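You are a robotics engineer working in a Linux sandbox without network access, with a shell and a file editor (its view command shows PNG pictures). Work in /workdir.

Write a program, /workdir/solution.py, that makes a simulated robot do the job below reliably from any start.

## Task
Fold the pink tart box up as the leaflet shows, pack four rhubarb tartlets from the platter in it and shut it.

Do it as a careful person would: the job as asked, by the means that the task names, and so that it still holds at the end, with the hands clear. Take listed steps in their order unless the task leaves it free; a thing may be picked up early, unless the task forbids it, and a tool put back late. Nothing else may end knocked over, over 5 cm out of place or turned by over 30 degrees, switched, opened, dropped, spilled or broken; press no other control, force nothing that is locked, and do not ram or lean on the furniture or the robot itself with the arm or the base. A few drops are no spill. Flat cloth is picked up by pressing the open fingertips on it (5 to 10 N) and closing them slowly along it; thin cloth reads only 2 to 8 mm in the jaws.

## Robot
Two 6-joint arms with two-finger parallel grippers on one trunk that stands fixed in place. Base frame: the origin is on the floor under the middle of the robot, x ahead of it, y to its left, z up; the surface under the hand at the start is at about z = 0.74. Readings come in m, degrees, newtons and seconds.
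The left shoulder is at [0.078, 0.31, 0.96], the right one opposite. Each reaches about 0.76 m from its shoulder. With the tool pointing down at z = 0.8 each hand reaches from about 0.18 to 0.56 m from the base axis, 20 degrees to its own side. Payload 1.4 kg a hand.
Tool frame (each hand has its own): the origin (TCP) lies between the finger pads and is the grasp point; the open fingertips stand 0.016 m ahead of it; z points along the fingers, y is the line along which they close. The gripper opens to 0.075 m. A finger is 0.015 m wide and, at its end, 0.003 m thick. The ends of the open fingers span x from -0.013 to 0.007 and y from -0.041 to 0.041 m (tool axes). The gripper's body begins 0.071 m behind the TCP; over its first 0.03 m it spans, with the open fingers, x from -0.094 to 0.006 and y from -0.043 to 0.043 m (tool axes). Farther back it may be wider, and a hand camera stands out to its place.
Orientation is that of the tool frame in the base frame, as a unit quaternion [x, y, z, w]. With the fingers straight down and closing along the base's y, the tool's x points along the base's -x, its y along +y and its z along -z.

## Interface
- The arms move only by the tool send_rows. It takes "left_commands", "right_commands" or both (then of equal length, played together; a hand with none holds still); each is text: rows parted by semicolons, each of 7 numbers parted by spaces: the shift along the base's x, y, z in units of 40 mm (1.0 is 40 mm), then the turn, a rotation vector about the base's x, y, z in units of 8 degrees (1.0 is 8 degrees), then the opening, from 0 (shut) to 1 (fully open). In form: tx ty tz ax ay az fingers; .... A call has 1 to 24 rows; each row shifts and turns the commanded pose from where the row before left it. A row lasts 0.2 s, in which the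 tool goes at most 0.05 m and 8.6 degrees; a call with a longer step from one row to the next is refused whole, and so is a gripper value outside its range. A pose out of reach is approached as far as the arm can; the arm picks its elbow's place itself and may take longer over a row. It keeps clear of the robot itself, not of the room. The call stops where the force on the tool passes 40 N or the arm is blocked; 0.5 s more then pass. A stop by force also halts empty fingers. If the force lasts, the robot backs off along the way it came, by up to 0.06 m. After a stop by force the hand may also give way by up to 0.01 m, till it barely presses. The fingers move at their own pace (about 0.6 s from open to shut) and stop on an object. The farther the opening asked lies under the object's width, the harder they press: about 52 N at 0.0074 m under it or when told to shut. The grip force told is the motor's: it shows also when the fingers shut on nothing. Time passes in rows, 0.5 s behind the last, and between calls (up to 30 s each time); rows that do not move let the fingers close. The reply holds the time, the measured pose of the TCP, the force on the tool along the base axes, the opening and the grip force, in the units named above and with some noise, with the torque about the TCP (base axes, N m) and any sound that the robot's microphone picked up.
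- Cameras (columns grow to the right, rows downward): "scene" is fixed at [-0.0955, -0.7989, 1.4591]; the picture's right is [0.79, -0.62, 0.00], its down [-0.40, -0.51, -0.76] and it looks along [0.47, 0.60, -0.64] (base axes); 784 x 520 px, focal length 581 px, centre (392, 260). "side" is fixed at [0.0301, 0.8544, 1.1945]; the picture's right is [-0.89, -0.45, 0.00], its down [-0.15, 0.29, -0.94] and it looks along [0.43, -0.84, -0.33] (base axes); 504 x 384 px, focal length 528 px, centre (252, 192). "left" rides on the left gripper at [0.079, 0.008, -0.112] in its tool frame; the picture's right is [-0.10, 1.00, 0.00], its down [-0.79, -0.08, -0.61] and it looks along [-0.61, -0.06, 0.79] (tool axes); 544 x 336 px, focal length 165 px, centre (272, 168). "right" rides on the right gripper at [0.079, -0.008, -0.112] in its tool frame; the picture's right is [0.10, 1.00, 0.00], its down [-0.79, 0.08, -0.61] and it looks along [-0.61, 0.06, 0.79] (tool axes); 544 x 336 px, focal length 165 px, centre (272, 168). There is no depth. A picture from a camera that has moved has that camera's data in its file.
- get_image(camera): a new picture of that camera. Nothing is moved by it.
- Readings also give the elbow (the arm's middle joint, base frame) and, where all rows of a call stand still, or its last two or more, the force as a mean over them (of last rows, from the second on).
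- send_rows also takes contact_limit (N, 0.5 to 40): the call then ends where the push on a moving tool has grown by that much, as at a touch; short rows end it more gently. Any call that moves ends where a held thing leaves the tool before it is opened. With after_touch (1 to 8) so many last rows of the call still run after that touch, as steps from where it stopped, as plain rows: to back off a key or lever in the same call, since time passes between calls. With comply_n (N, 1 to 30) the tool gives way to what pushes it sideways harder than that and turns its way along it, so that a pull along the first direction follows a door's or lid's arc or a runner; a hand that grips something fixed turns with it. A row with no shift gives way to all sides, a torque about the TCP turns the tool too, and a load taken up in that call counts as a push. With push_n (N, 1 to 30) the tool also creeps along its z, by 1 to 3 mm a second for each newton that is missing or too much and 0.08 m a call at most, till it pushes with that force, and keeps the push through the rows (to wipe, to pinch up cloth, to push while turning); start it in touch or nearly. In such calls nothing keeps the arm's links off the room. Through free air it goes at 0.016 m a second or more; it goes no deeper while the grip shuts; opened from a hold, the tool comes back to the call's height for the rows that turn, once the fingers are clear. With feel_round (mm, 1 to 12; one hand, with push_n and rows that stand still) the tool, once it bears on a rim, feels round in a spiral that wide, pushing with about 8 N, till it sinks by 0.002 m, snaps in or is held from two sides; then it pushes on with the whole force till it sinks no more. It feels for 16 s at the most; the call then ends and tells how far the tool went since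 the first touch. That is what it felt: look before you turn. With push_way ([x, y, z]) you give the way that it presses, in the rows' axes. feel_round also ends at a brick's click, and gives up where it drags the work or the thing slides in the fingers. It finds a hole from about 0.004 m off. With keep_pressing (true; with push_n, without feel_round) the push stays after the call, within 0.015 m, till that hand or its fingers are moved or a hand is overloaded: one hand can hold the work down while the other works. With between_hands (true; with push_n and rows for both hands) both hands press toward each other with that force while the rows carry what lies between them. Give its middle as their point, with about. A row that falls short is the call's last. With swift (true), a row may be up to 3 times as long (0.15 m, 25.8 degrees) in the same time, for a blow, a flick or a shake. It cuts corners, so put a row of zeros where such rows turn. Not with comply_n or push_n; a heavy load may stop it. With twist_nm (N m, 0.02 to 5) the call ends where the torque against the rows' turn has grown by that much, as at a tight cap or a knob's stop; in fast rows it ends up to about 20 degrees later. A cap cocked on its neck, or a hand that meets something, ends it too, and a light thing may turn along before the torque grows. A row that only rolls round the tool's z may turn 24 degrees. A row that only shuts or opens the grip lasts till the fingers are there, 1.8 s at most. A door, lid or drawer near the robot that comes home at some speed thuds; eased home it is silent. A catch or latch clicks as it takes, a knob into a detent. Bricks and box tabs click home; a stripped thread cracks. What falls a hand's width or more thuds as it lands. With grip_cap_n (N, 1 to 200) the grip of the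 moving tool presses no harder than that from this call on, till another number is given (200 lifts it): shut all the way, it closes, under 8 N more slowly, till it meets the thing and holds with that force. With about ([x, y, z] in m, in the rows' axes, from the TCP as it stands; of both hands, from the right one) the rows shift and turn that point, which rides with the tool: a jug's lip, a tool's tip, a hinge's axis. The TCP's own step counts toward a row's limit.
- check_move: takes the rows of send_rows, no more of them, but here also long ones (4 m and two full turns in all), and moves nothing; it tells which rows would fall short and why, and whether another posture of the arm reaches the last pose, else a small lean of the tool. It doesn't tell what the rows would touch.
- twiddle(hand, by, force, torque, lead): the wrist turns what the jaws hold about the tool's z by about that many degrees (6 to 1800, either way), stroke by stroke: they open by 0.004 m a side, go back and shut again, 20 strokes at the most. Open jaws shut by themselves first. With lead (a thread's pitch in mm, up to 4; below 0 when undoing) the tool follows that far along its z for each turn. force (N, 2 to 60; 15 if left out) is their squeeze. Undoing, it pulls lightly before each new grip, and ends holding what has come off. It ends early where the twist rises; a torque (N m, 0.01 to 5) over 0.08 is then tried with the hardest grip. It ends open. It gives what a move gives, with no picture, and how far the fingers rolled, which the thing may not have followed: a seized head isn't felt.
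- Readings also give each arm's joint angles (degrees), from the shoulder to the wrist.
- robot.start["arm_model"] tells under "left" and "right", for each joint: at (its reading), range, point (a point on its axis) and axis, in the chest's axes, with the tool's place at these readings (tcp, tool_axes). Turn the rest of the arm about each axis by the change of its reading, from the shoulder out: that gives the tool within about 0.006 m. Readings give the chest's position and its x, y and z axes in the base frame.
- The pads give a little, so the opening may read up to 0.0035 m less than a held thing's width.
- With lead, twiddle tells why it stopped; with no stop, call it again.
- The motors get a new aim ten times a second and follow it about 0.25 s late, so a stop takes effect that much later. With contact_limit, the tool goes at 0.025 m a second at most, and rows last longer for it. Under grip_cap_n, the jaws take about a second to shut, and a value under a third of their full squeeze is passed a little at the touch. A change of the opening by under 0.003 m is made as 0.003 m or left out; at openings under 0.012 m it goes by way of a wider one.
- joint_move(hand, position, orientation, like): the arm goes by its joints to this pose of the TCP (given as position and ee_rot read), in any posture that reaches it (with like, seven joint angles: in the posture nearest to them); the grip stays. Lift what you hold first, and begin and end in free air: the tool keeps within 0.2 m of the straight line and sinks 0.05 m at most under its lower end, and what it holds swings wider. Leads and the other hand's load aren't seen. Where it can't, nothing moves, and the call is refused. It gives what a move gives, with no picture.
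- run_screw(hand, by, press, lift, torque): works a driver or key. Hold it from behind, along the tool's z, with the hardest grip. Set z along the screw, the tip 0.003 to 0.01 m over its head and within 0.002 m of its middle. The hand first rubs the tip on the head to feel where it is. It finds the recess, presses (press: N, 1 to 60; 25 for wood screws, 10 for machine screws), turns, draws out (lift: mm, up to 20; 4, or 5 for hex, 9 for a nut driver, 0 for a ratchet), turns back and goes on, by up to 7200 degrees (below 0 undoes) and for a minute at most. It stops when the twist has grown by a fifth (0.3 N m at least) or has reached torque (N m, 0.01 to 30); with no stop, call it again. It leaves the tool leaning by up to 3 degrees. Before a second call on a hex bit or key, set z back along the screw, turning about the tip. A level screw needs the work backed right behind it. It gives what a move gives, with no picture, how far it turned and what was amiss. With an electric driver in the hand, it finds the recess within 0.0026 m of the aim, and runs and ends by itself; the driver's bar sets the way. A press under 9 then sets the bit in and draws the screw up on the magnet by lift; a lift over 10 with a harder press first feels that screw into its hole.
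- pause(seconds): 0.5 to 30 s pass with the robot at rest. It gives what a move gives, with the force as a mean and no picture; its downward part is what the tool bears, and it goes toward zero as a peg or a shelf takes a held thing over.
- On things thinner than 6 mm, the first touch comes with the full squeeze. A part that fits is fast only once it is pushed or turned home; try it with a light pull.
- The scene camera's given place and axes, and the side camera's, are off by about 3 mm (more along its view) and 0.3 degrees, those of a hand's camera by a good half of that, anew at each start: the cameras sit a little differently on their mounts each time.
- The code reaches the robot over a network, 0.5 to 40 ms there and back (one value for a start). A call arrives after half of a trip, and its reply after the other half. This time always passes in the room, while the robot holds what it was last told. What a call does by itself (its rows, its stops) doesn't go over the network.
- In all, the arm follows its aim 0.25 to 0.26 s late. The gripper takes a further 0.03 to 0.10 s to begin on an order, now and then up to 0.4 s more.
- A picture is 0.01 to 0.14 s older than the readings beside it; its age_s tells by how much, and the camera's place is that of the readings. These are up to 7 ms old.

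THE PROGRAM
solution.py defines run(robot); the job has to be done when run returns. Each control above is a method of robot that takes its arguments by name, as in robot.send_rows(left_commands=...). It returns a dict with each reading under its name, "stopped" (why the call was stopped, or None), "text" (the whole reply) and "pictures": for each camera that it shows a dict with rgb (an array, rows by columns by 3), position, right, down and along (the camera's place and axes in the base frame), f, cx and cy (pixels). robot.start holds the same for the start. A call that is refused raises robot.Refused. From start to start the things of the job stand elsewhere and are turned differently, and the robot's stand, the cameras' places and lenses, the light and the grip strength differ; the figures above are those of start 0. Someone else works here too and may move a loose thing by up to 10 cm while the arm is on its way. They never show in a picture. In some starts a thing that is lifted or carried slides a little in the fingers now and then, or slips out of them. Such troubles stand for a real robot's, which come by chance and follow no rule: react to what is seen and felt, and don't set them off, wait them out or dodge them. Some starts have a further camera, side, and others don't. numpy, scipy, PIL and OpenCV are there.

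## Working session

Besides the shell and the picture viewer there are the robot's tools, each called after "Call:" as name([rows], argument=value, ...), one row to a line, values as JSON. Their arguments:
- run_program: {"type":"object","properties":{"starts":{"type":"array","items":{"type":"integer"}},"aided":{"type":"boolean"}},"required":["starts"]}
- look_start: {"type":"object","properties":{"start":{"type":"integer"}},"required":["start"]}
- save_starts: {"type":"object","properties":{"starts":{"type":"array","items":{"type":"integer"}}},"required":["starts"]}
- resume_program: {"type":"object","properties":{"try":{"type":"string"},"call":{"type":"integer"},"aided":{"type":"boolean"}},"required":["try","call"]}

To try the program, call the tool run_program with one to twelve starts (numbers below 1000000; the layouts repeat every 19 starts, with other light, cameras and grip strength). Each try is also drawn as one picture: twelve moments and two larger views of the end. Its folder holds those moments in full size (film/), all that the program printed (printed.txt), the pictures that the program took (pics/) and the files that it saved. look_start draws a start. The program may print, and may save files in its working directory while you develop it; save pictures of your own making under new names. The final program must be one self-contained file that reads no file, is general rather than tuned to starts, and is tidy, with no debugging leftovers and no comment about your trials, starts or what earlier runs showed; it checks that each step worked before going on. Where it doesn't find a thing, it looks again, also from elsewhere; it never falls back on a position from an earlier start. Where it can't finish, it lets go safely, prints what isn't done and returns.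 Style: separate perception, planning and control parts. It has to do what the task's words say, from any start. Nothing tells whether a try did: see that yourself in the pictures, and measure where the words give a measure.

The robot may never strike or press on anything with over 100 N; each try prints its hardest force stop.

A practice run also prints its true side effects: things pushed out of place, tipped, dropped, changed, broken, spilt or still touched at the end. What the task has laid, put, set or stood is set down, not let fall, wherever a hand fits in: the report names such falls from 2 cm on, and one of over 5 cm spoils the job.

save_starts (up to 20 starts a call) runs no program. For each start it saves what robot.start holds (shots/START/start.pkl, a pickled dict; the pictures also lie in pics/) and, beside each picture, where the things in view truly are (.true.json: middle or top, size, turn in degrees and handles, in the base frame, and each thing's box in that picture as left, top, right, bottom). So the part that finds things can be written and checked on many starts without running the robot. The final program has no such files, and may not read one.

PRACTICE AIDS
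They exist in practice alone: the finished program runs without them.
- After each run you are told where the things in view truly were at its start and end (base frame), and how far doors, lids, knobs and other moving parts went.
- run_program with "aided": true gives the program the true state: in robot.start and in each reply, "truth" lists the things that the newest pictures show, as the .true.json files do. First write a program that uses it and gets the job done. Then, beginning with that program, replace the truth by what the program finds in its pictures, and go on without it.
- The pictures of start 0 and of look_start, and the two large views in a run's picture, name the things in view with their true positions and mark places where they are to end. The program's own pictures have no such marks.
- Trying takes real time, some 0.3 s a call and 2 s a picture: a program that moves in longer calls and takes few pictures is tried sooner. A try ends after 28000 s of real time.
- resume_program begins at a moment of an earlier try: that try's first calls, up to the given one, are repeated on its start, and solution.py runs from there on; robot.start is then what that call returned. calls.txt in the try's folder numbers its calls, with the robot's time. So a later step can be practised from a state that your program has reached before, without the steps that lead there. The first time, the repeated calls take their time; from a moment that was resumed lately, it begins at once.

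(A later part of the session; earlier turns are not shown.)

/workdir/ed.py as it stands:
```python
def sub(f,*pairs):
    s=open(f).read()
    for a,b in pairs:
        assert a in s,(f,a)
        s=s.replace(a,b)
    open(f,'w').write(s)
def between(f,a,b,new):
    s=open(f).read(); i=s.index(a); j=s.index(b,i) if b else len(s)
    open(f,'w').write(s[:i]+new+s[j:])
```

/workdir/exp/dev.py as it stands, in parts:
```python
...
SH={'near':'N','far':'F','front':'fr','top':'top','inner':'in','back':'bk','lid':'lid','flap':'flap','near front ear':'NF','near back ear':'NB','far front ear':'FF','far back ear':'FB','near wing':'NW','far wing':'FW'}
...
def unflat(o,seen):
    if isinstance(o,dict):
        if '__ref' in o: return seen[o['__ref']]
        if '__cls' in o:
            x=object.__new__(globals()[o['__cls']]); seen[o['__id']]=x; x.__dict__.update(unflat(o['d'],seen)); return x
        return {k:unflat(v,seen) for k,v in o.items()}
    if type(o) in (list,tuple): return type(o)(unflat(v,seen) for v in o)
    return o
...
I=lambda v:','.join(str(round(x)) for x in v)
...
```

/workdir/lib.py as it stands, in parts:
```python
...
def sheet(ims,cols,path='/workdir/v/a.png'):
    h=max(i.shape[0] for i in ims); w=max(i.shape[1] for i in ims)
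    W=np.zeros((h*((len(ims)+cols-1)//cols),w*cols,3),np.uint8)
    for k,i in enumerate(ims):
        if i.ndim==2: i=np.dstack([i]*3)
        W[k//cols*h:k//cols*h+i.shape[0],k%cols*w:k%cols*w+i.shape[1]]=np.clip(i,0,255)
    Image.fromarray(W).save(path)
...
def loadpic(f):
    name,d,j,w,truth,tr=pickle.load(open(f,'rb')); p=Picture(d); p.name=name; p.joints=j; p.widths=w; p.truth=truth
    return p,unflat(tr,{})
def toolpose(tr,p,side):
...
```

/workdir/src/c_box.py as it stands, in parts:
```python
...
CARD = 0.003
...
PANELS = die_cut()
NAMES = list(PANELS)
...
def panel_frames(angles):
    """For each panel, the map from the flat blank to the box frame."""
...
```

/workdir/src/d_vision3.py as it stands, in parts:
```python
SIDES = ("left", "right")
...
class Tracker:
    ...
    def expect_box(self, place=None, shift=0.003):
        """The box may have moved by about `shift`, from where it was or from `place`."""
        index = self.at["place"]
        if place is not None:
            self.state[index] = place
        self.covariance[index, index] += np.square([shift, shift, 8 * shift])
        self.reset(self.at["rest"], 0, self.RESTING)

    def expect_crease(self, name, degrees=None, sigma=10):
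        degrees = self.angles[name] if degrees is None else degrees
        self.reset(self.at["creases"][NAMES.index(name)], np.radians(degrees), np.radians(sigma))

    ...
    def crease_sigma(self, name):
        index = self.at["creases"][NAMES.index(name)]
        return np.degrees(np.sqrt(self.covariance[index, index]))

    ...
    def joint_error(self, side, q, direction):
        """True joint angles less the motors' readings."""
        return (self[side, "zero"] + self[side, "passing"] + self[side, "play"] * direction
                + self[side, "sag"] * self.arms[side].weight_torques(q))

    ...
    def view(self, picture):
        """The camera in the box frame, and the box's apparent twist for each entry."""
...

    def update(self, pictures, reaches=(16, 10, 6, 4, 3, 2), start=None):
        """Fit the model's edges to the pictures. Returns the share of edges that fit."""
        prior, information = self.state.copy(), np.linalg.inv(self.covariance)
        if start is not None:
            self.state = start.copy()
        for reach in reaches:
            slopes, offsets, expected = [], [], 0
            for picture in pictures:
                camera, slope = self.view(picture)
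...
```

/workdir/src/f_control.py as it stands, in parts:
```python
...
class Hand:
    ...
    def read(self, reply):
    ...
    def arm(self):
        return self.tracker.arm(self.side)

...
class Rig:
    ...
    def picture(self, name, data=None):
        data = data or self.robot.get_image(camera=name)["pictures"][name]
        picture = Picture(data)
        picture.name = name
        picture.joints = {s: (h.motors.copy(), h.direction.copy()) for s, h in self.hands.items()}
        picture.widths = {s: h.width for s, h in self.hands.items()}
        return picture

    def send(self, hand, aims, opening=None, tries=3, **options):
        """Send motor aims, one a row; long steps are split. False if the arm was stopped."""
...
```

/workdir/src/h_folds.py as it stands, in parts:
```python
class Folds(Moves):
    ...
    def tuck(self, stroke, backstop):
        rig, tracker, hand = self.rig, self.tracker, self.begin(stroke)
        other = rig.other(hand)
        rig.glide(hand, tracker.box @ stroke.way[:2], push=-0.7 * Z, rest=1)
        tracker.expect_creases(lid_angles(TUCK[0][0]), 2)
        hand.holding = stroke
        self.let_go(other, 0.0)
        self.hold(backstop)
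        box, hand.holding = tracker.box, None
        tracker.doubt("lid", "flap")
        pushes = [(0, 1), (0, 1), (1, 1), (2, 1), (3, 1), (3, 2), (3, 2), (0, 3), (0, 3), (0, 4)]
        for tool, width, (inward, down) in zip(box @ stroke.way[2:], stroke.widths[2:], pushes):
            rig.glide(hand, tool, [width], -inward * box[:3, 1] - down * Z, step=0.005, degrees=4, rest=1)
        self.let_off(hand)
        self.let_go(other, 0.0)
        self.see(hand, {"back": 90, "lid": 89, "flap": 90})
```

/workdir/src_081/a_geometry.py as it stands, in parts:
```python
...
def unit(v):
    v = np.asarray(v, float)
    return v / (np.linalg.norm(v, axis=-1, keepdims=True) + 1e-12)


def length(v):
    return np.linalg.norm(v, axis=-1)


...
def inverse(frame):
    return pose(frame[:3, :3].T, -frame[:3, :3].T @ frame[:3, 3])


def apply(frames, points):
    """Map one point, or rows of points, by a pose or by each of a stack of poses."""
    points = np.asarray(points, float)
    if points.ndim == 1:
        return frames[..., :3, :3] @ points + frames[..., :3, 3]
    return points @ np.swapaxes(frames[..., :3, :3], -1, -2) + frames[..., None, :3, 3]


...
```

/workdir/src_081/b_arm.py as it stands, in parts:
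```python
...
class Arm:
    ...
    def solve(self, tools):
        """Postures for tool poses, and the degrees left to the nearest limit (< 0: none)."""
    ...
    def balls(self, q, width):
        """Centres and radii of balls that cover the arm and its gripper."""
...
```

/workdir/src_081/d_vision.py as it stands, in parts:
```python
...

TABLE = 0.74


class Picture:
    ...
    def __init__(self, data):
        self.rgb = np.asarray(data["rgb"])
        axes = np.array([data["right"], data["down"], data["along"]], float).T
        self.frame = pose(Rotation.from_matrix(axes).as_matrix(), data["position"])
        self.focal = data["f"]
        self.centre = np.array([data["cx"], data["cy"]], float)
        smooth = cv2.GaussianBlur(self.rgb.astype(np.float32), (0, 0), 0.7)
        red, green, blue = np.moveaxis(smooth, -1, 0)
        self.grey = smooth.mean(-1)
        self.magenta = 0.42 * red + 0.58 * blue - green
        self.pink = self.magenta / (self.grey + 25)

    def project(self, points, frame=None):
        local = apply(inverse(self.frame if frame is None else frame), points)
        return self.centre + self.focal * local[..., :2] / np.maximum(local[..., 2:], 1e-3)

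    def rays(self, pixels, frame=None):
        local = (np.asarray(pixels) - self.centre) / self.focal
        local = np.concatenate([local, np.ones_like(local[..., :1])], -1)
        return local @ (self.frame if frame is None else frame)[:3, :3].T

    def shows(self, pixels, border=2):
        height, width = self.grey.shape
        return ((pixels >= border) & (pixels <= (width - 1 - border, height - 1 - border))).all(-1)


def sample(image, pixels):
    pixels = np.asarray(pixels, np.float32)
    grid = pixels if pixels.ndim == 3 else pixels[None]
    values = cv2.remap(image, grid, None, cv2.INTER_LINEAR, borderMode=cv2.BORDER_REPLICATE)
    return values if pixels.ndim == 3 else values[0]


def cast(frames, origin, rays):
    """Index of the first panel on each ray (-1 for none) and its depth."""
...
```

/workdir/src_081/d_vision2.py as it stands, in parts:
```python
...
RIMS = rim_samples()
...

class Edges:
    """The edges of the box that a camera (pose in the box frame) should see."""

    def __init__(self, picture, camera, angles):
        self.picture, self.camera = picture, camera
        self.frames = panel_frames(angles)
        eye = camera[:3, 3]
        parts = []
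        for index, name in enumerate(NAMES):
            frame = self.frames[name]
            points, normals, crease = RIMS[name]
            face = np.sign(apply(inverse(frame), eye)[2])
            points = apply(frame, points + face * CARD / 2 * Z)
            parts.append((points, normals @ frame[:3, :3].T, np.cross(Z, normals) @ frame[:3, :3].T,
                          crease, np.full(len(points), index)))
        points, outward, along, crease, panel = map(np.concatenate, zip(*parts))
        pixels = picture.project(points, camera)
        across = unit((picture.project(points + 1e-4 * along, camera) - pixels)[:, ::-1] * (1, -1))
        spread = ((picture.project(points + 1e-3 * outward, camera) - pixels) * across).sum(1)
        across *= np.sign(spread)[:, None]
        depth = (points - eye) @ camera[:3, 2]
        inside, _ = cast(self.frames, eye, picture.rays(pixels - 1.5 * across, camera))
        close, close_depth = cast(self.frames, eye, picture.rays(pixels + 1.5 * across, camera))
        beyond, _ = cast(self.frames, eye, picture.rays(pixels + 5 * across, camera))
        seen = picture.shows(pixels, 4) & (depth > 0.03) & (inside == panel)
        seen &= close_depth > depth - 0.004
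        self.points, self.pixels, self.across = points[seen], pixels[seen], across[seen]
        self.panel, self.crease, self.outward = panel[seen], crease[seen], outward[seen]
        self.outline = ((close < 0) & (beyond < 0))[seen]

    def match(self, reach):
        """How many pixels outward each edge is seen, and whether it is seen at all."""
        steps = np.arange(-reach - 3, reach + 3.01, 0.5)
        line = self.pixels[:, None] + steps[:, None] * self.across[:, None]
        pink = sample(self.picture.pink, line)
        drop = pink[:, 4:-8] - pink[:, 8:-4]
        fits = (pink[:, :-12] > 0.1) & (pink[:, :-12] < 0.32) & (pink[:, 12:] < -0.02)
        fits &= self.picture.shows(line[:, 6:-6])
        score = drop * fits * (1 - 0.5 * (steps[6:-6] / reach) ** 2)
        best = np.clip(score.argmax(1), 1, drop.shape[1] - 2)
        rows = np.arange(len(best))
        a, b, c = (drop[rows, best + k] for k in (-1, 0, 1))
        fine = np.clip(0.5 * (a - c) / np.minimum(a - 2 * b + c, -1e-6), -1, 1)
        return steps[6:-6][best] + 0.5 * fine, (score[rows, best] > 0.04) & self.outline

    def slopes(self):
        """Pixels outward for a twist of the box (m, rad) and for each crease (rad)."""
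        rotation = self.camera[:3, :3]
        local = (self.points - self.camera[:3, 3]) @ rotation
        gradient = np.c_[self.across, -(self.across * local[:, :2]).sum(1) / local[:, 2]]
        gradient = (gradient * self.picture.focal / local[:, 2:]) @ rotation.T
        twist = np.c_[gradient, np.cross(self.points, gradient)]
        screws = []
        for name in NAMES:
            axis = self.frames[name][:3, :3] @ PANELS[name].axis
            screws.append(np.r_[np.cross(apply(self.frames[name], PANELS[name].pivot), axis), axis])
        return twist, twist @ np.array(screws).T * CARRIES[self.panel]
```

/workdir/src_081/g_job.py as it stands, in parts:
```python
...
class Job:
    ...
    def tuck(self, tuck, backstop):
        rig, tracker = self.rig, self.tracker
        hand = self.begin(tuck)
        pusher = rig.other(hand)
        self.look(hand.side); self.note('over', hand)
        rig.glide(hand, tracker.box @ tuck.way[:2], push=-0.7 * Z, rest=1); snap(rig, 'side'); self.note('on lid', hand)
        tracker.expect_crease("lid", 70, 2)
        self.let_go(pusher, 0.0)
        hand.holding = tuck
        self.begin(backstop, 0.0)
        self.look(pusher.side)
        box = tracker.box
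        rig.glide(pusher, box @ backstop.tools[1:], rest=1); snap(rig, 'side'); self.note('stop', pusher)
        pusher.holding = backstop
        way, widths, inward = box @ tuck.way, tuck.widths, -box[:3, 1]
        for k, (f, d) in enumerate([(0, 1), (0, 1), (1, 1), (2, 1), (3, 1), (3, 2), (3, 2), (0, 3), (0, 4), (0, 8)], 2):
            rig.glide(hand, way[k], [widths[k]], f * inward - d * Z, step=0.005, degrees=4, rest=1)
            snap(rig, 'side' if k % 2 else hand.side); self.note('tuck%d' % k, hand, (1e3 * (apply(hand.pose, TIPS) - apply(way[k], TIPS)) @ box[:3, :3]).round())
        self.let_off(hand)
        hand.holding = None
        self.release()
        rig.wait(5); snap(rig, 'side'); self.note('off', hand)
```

View /workdir/v/a.png

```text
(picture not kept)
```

```bash
cd /workdir && python3 - <<'E'
from ed import *
sub('src/h_folds.py',("(0, 3), (0, 4), (0, 8)]","(0, 3), (0, 3), (0, 4)]"))
E
cat > t26.py <<'E'
exec(open('/workdir/lib.py').read())
ims=[]
for n in (104,225,231,378):
    p,tr=loadpic(glob.glob(f'runs/082_start16/p{n:04d}_*.pk')[0])
    for k,v in p.truth[1].items(): tr.expect_crease(k,v,1)
    cam=tr.view(p)[0]
    a=(255*(p.rgb/255)**.7).astype('u1'); b=np.dstack([np.clip(100+p.pink*600,0,255)]*3).astype('u1')
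    e=Edges(p,cam,tr.angles)
    for px,o in zip(e.pixels,e.outline): b[int(px[1]+.5),int(px[0]+.5)]=(0,255,0) if o else (255,0,0)
    ims+=[a[::-1,::-1][60:],b[::-1,::-1][60:]]
sheet(ims,2)
E
python3 t26.py
```

```text
(no output)
```

View /workdir/v/a.png

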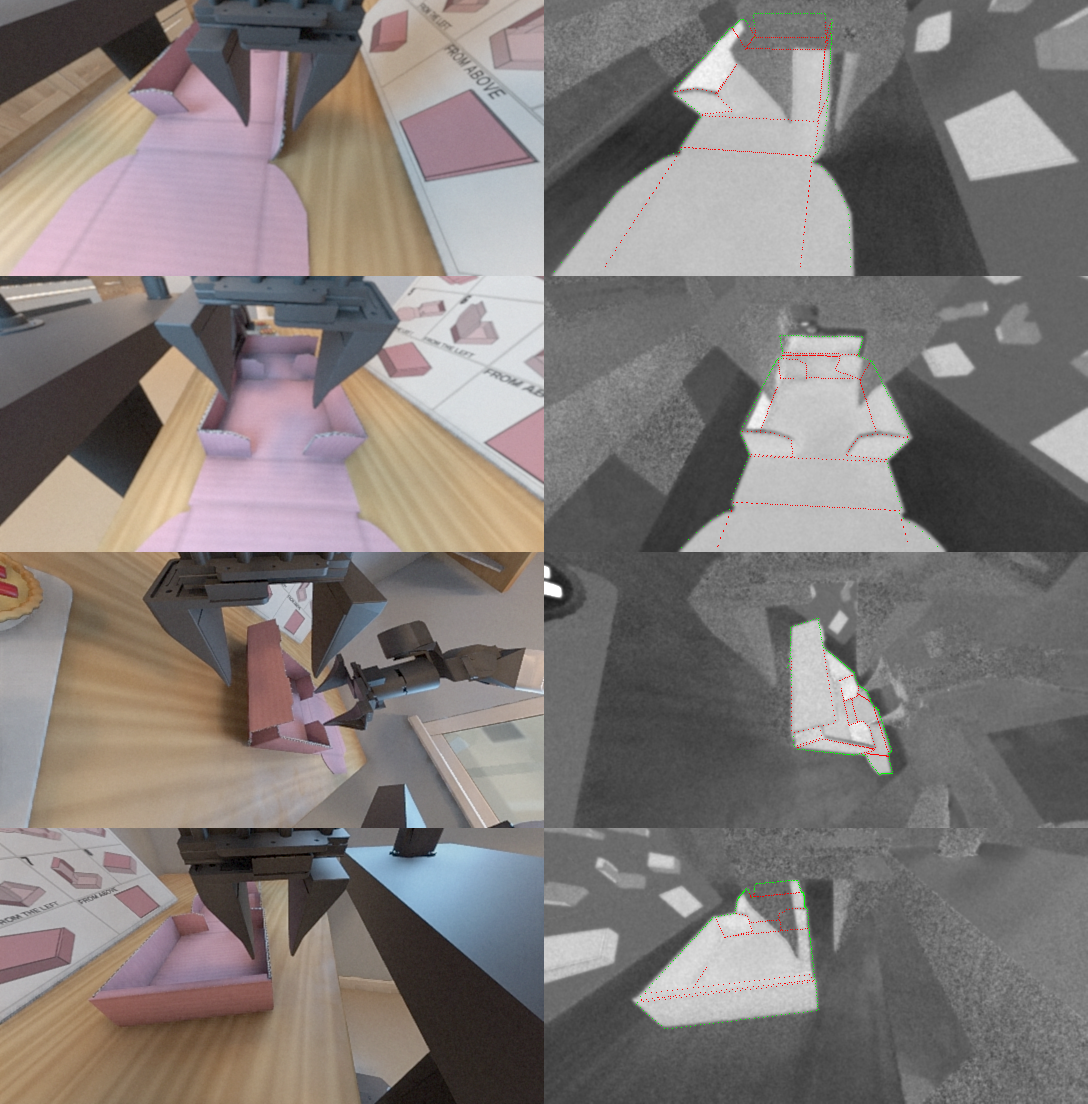

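```bash
cd /workdir && python3 - <<'E'
from ed import *
between('src/d_vision2.py',"class Edges:","    def slopes(self)",'''class Edges:
    """The edges of the box that a camera (pose in the box frame) should see: its outline, where
    the pink ends, and the cut rims in front of other card, which show as lines without pink."""

    def __init__(self, picture, camera, angles):
        self.picture, self.camera = picture, camera
        self.frames = panel_frames(angles)
        eye = camera[:3, 3]
        parts = []
        for index, name in enumerate(NAMES):
            frame = self.frames[name]
            points, normals, crease = RIMS[name]
            face = np.sign(apply(inverse(frame), eye)[2]) * CARD / 2 * Z
            parts.append((apply(frame, points + face), apply(frame, points - face), normals @ frame[:3, :3].T,
                          np.cross(Z, normals) @ frame[:3, :3].T, crease, np.full(len(points), index)))
        points, behind, outward, along, crease, panel = map(np.concatenate, zip(*parts))
        pixels = picture.project(points, camera)
        across = unit((picture.project(points + 1e-4 * along, camera) - pixels)[:, ::-1] * (1, -1))
        across *= np.sign(((picture.project(points + 1e-3 * outward, camera) - pixels) * across).sum(1))[:, None]
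        width = ((picture.project(behind, camera) - pixels) * across).sum(1)
        depth = (points - eye) @ camera[:3, 2]
        inside, _ = cast(self.frames, eye, picture.rays(pixels - 1.5 * across, camera))
        close, close_depth = cast(self.frames, eye, picture.rays(pixels + 1.5 * across, camera))
        beyond, beyond_depth = cast(self.frames, eye, picture.rays(pixels + 5 * across, camera))
        outline = (close < 0) & (beyond < 0)
        rim = ~crease & (width > 0.8) & (beyond >= 0) & (beyond_depth > depth)
        seen = picture.shows(pixels, 4) & (depth > 0.03) & (inside == panel)
        seen &= (close_depth > depth - 0.004) & (outline | rim)
        self.points, self.pixels, self.across = points[seen], pixels[seen], across[seen]
        self.panel, self.outline, self.width = panel[seen], outline[seen], width[seen]

    def match(self, reach):
        """How many pixels outward each edge is seen, whether it is seen, and whether it should be."""
        if len(self.pixels) == 0:
            return np.zeros(0), np.zeros(0, bool), np.zeros(0, bool)
        steps = np.arange(-reach - 3, reach + 3.01, 0.5)
        middles = self.pixels + (~self.outline * self.width / 2)[:, None] * self.across
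        line = middles[:, None] + steps[:, None] * self.across[:, None]
        pink, hidden = sample(self.picture.pink, line), sample(self.picture.robot, line) > 0.5
        before, middle, after = pink[:, :-12], pink[:, 6:-6], pink[:, 12:]
        ends = (after < -0.02) | ((after < np.minimum(0.1, 0.45 * before)) & ~hidden[:, 12:])
        goes_on = (after > PINK) & ~hidden[:, 6:-6]
        outline = self.outline[:, None]
        strength = np.where(outline, pink[:, 4:-8] - pink[:, 8:-4], 2 * (np.minimum(before, after) - middle))
        fits = (before > PINK) & np.where(outline, ends, goes_on) & self.picture.shows(line[:, 6:-6])
        score = strength * fits * (1 - 0.5 * (steps[6:-6] / reach) ** 2)
        best = np.clip(score.argmax(1), 1, score.shape[1] - 2)
        rows = np.arange(len(best))
        a, b, c = (strength[rows, best + k] for k in (-1, 0, 1))
        fine = np.clip(0.5 * (a - c) / np.minimum(a - 2 * b + c, -1e-6), -1, 1)
        return steps[6:-6][best] + 0.5 * fine, score[rows, best] > 0.04, ~hidden[:, len(steps) // 2 + 6]

    def support(self):
        """How many more edges are seen where they should be than are missing."""
        offset, found, due = self.match(2)
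        found &= np.abs(offset) < 1.5
        return found.sum() - 0.5 * (due & ~found).sum()

''')
s=open('src/d_vision2.py').read()
s+='''BORDERS = [np.linspace(p.outline, p.outline + p.edges, 5, endpoint=False, axis=1).reshape(-1, 3) for p in PANELS.values()]


def cover(picture, cameras, angles):
    """For some camera poses (box frame), the pink that the box would cover less the other background."""
    frames, scores = panel_frames(angles), []
    points = np.vstack([apply(frames[name], border) for name, border in zip(NAMES, BORDERS)])
    ends = np.cumsum([0] + [len(border) for border in BORDERS])
    weights = np.where(picture.pink > PINK, 1, picture.robot - 1)[::4, ::4]
    for camera in cameras:
        pixels = np.round(picture.project(points, camera) * 2).astype(np.int32)
        ahead = (points - camera[:3, 3]) @ camera[:3, 2] > 0.01
        mask = np.zeros(weights.shape, np.uint8)
        for a, b in zip(ends, ends[1:]):
            if ahead[a:b].any():
                cv2.fillConvexPoly(mask, pixels[a:b][ahead[a:b]], 1, shift=3)
        scores.append(np.vdot(mask, weights))
    return np.array(scores) / ((weights > 0).sum() + 300)


'''
open('src/d_vision2.py','w').write(s)
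sub('src/d_vision.py',("TABLE = 0.74\n","TABLE = 0.74\nPINK = 0.1\n"),("        self.pink = self.magenta / (self.grey + 25)\n",'''        self.pink = self.magenta / (self.grey + 25)
        self.robot = np.zeros_like(self.grey)

    def hide(self, centres, radii, frame):
        """Note where balls round the robot's parts hide the scene."""
        height, width = self.grey.shape
        rays = unit(self.rays(np.stack(np.meshgrid(np.arange(1.5, width, 4), np.arange(1.5, height, 4)), -1), frame))
        offsets = centres - frame[:3, 3]
        apart = length(offsets) > radii + 0.008
        mask = (rays @ offsets[apart].T > np.sqrt(length(offsets[apart]) ** 2 - radii[apart] ** 2)).any(-1)
        self.robot = cv2.resize(mask.astype(np.float32), (width, height))
'''))
between('src/d_vision3.py',"    def update(self",None,'''    def update(self, pictures, reaches=(12, 8, 5, 3, 2)):
        """Fit the model's edges to the pictures. Returns the share of edges that fit."""
        prior, information = self.state.copy(), np.linalg.inv(self.covariance)
        for reach in reaches:
            parts = []
            for picture in pictures:
                camera, slope = self.view(picture)
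                edges = Edges(picture, camera, self.angles)
                twist, creases = edges.slopes()
                slope = twist @ slope
                slope[:, self.at["creases"]] = creases
                parts.append((slope, *edges.match(reach)))
            slope, offset, found, due = map(np.concatenate, zip(*parts))
            step = np.zeros(len(prior))
            for scale in (2, 3, 4, 4):
                weight = found / (1 + ((offset - slope @ step) * scale / reach) ** 2) / (0.7 * reach)
                normal = information + (slope.T * weight) @ slope
                step = np.linalg.solve(
                    normal, (slope.T * weight) @ offset + information @ (prior - self.state))
            self.state = self.state + step
        self.covariance = np.linalg.inv(normal)
        found &= np.abs(offset - slope @ step) < 1.2
        return found.sum() / ((found | due).sum() + 10)


''')
sub('src/f_control.py',('''        picture.widths = {s: h.width for s, h in self.hands.items()}
''','''        picture.widths = {s: h.width for s, h in self.hands.items()}
        centres, radii = map(np.concatenate, zip(*(h.arm.balls(h.q, h.width) for h in self.hands.values())))
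        picture.hide(centres, radii + 0.003, self.tracker.camera(picture)[0])
'''))
sub('lib.py',("    return p,unflat(tr,{})","""    tr=unflat(tr,{}); c,r=map(np.concatenate,zip(*(tr.arm(s).balls(j[s][0]+tr.joint_error(s,*j[s]),w[s]) for s in SIDES))); p.hide(c,r+.003,tr.camera(p)[0])
    return p,tr
def overlay(p,tr):
    a=(255*(p.rgb/255)**.7); a[...,1]+=30*p.robot; a=np.clip(a,0,255).astype('u1'); e=Edges(p,tr.view(p)[0],tr.angles); o,f,d=e.match(2); f&=abs(o)<1.2
    for px,ff,dd,ol in zip(e.pixels,f,d,e.outline): cv2.circle(a,(int(px[0]+.5),int(px[1]+.5)),1,((0,255,0) if ol else (0,255,255)) if ff else (255,0,0) if dd else (0,0,255),-1)
    return a[::-1,::-1] if p.name in SIDES else cv2.resize(a,None,fx=336/a.shape[0],fy=336/a.shape[0],interpolation=cv2.INTER_AREA)"""))
E
cat > t27.py <<'E'
exec(open('/workdir/lib.py').read())
out=[]
for f in sorted(glob.glob('runs/08[235]_start16/p0*.pk')):
    p,tr=loadpic(f); t=time.time()
    if p.name not in SIDES: continue
    A=tr.angles
    for k in NAMES[1:]:
        if abs(A[k])>10 and tr.crease_sigma(k)<3: tr.expect_crease(k,None,3)
    tr.expect_box(shift=.004); q=tr.update([p]); b,a=p.truth; A=tr.angles
    db='' if not b else I(np.r_[(np.array(b[:2])-tr['place'][:2])*1e3,b[3]-np.degrees(tr['place'][2])])
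    out.append(f"{f[6:8]}/{f[19:22]}{p.name[0]} {q:.2f} {db} "+' '.join(f'{SH[k]}{A[k]-v:+.0f}' for k,v in a.items() if abs(A[k]-v)>2.5))
print(' | '.join(out),time.time()-t)
E
python3 t27.py
```

```text
82/001l 0.91 3,-3,1  | 82/002r 0.92 1,-1,1  | 82/004r 0.88 3,-1,1  | 82/017r 0.88 3,1,1  | 82/020l 0.94 4,-1,1  | 82/027l 0.94 7,-4,1 N+3 | 82/030r 0.89 1,-3,1  | 82/042r 0.92 1,-4,0 F-3 | 82/045l 0.93 2,-2,1  | 82/052l 0.90 -2,-4,1 F+4 N-3 | 82/054l 0.92 4,-3,1  | 82/059l 0.90 5,-4,0  | 82/062r 0.85 2,-1,0  | 82/077r 0.81 4,-2,0  | 82/079r 0.81 3,-1,0  | 82/086r 0.91 2,-2,0 top+5 | 82/089l 0.90 4,2,0 N+3 | 82/094r 0.85 3,-2,0  | 82/102r 0.84 3,-2,0 NB-3 | 82/104r 0.82 2,-1,0  | 82/112r 0.84 2,-1,0 FB+7 | 82/114r 0.82 2,-3,0  | 82/121r 0.84 2,-2,0 FB+6 | 82/123l 0.86 3,-1,1  | 82/125l 0.92 3,-3,1  | 82/130r 0.86 0,-1,0  | 82/138r 0.73 3,-2,0  | 82/140l 0.85 5,1,0  | 82/143r 0.81 3,-1,0  | 82/147l 0.78 1,3,1  | 82/148r 0.70 5,2,1 N+3 | 82/151r 0.79 4,-3,1  | 82/156l 0.73 4,-1,0  | 82/157r 0.74 4,-1,1  | 82/160r 0.76 5,-3,1  | 82/165r 0.76 4,-1,0  | 82/167r 0.70 9,-7,1  | 82/172l 0.79 5,-1,1  | 82/180l 0.69 6,-1,1 NF+3 | 82/182r 0.54 3,-3,1 F+3 | 82/185r 0.87 2,0,1  | 82/190l 0.89 4,-1,1 N+3 NF+3 | 82/200l 0.73 4,0,1 N+3 fr+6 | 82/207l 0.88 4,-1,1 in+4 N+3 F+3 | 82/210r 0.88 3,-2,1 FB-3 | 82/213l 0.84 6,2,1  | 82/218l 0.85 6,1,0  | 82/220l 0.87 5,-1,0 F+3 | 82/225r 0.85 5,-2,1 N+3 | 82/231l 0.88 3,1,1 FB+3 | 82/248l 0.73 0,0,1 top+3 in-3 | 82/250r 0.89 5,-1,0  | 82/263r 0.90 6,-1,0  | 82/265r 0.80 5,-1,0  | 82/272r 0.92 6,0,0  | 82/274r 0.73 7,-1,0  | 82/284r 0.86 9,-1,0 NW+5 | 82/287r 0.73 5,0,0  | 82/296r 0.80 6,-2,0 NW+4 | 82/299r 0.88 2,-3,0  | 82/313r 0.87 2,-2,0 FW-7 | 82/315r 0.84 -2,-3,1  | 82/322r 0.82 2,-4,0  | 82/324r 0.83 2,-3,0 FW-3 | 82/334r 0.85 1,-2,1  | 82/336r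 0.88 2,-2,1  | 82/345r 0.86 2,-2,0  | 82/347r 0.81 4,0,0 fr-3 | 82/359r 0.86 3,-2,0 flap-4 fr-3 | 82/361r 0.89 4,-1,0  | 82/368r 0.82 2,-2,0 NW+3 | 82/371l 0.75 0,0,1 F+3 | 82/376l 0.88 4,-3,0  | 82/378l 0.81 1,-1,1  | 82/383r 0.87 2,0,1  | 82/390r 0.79 4,-6,0 fr+4 lid-10 NB+4 | 82/392r 0.79 10,-3,1 flap-3 lid-3 | 82/397r 0.40 6,-14,-1 flap+4 lid-27 | 82/399l 0.64 0,0,1 lid+3 | 82/402l 0.65 3,3,2 FW+4 | 82/408l 0.62 3,0,1 FB-3 bk+29 | 82/412l 0.92 3,4,1  | 83/370l 0.83 2,0,1  | 83/375r 0.84 3,-1,1  | 83/382r 0.84 4,-2,0  | 83/384l 0.88 6,-1,0 N+3 | 83/387l 0.81 3,0,0  | 83/392l 0.87 3,-2,0  | 83/394l 0.86 1,-1,1  | 83/399r 0.90 3,0,0  | 83/406r 0.87 3,-2,1  | 83/408r 0.58 6,-2,2  | 83/413r 0.41 11,1,0 lid+4 | 83/415l 0.87 6,0,0  | 83/418l 0.90 5,-2,1  | 83/425l 0.77 4,0,1  | 83/429l 0.67 2,-5,1  | 83/434l 0.84 5,0,0  | 83/439l 0.84 2,1,2 NW+4 | 83/445l 0.90 5,1,1  | 83/449l 0.75 2,1,2  | 83/454l 0.60 4,0,1  | 83/458l 0.51 7,1,1 N+5 | 83/463r 0.82 4,-5,2  | 83/466l 0.71 7,2,0  | 83/470l 0.21 -4,53,-6 lid+55 | 85/458l 0.88 3,-1,1  | 85/461r 0.81 5,-7,1  | 85/466l 0.79 5,1,0  | 85/471r 0.80 4,-2,1  | 85/496l 0.84 5,-1,0 flap+4 1.4781951904296875e-05
```

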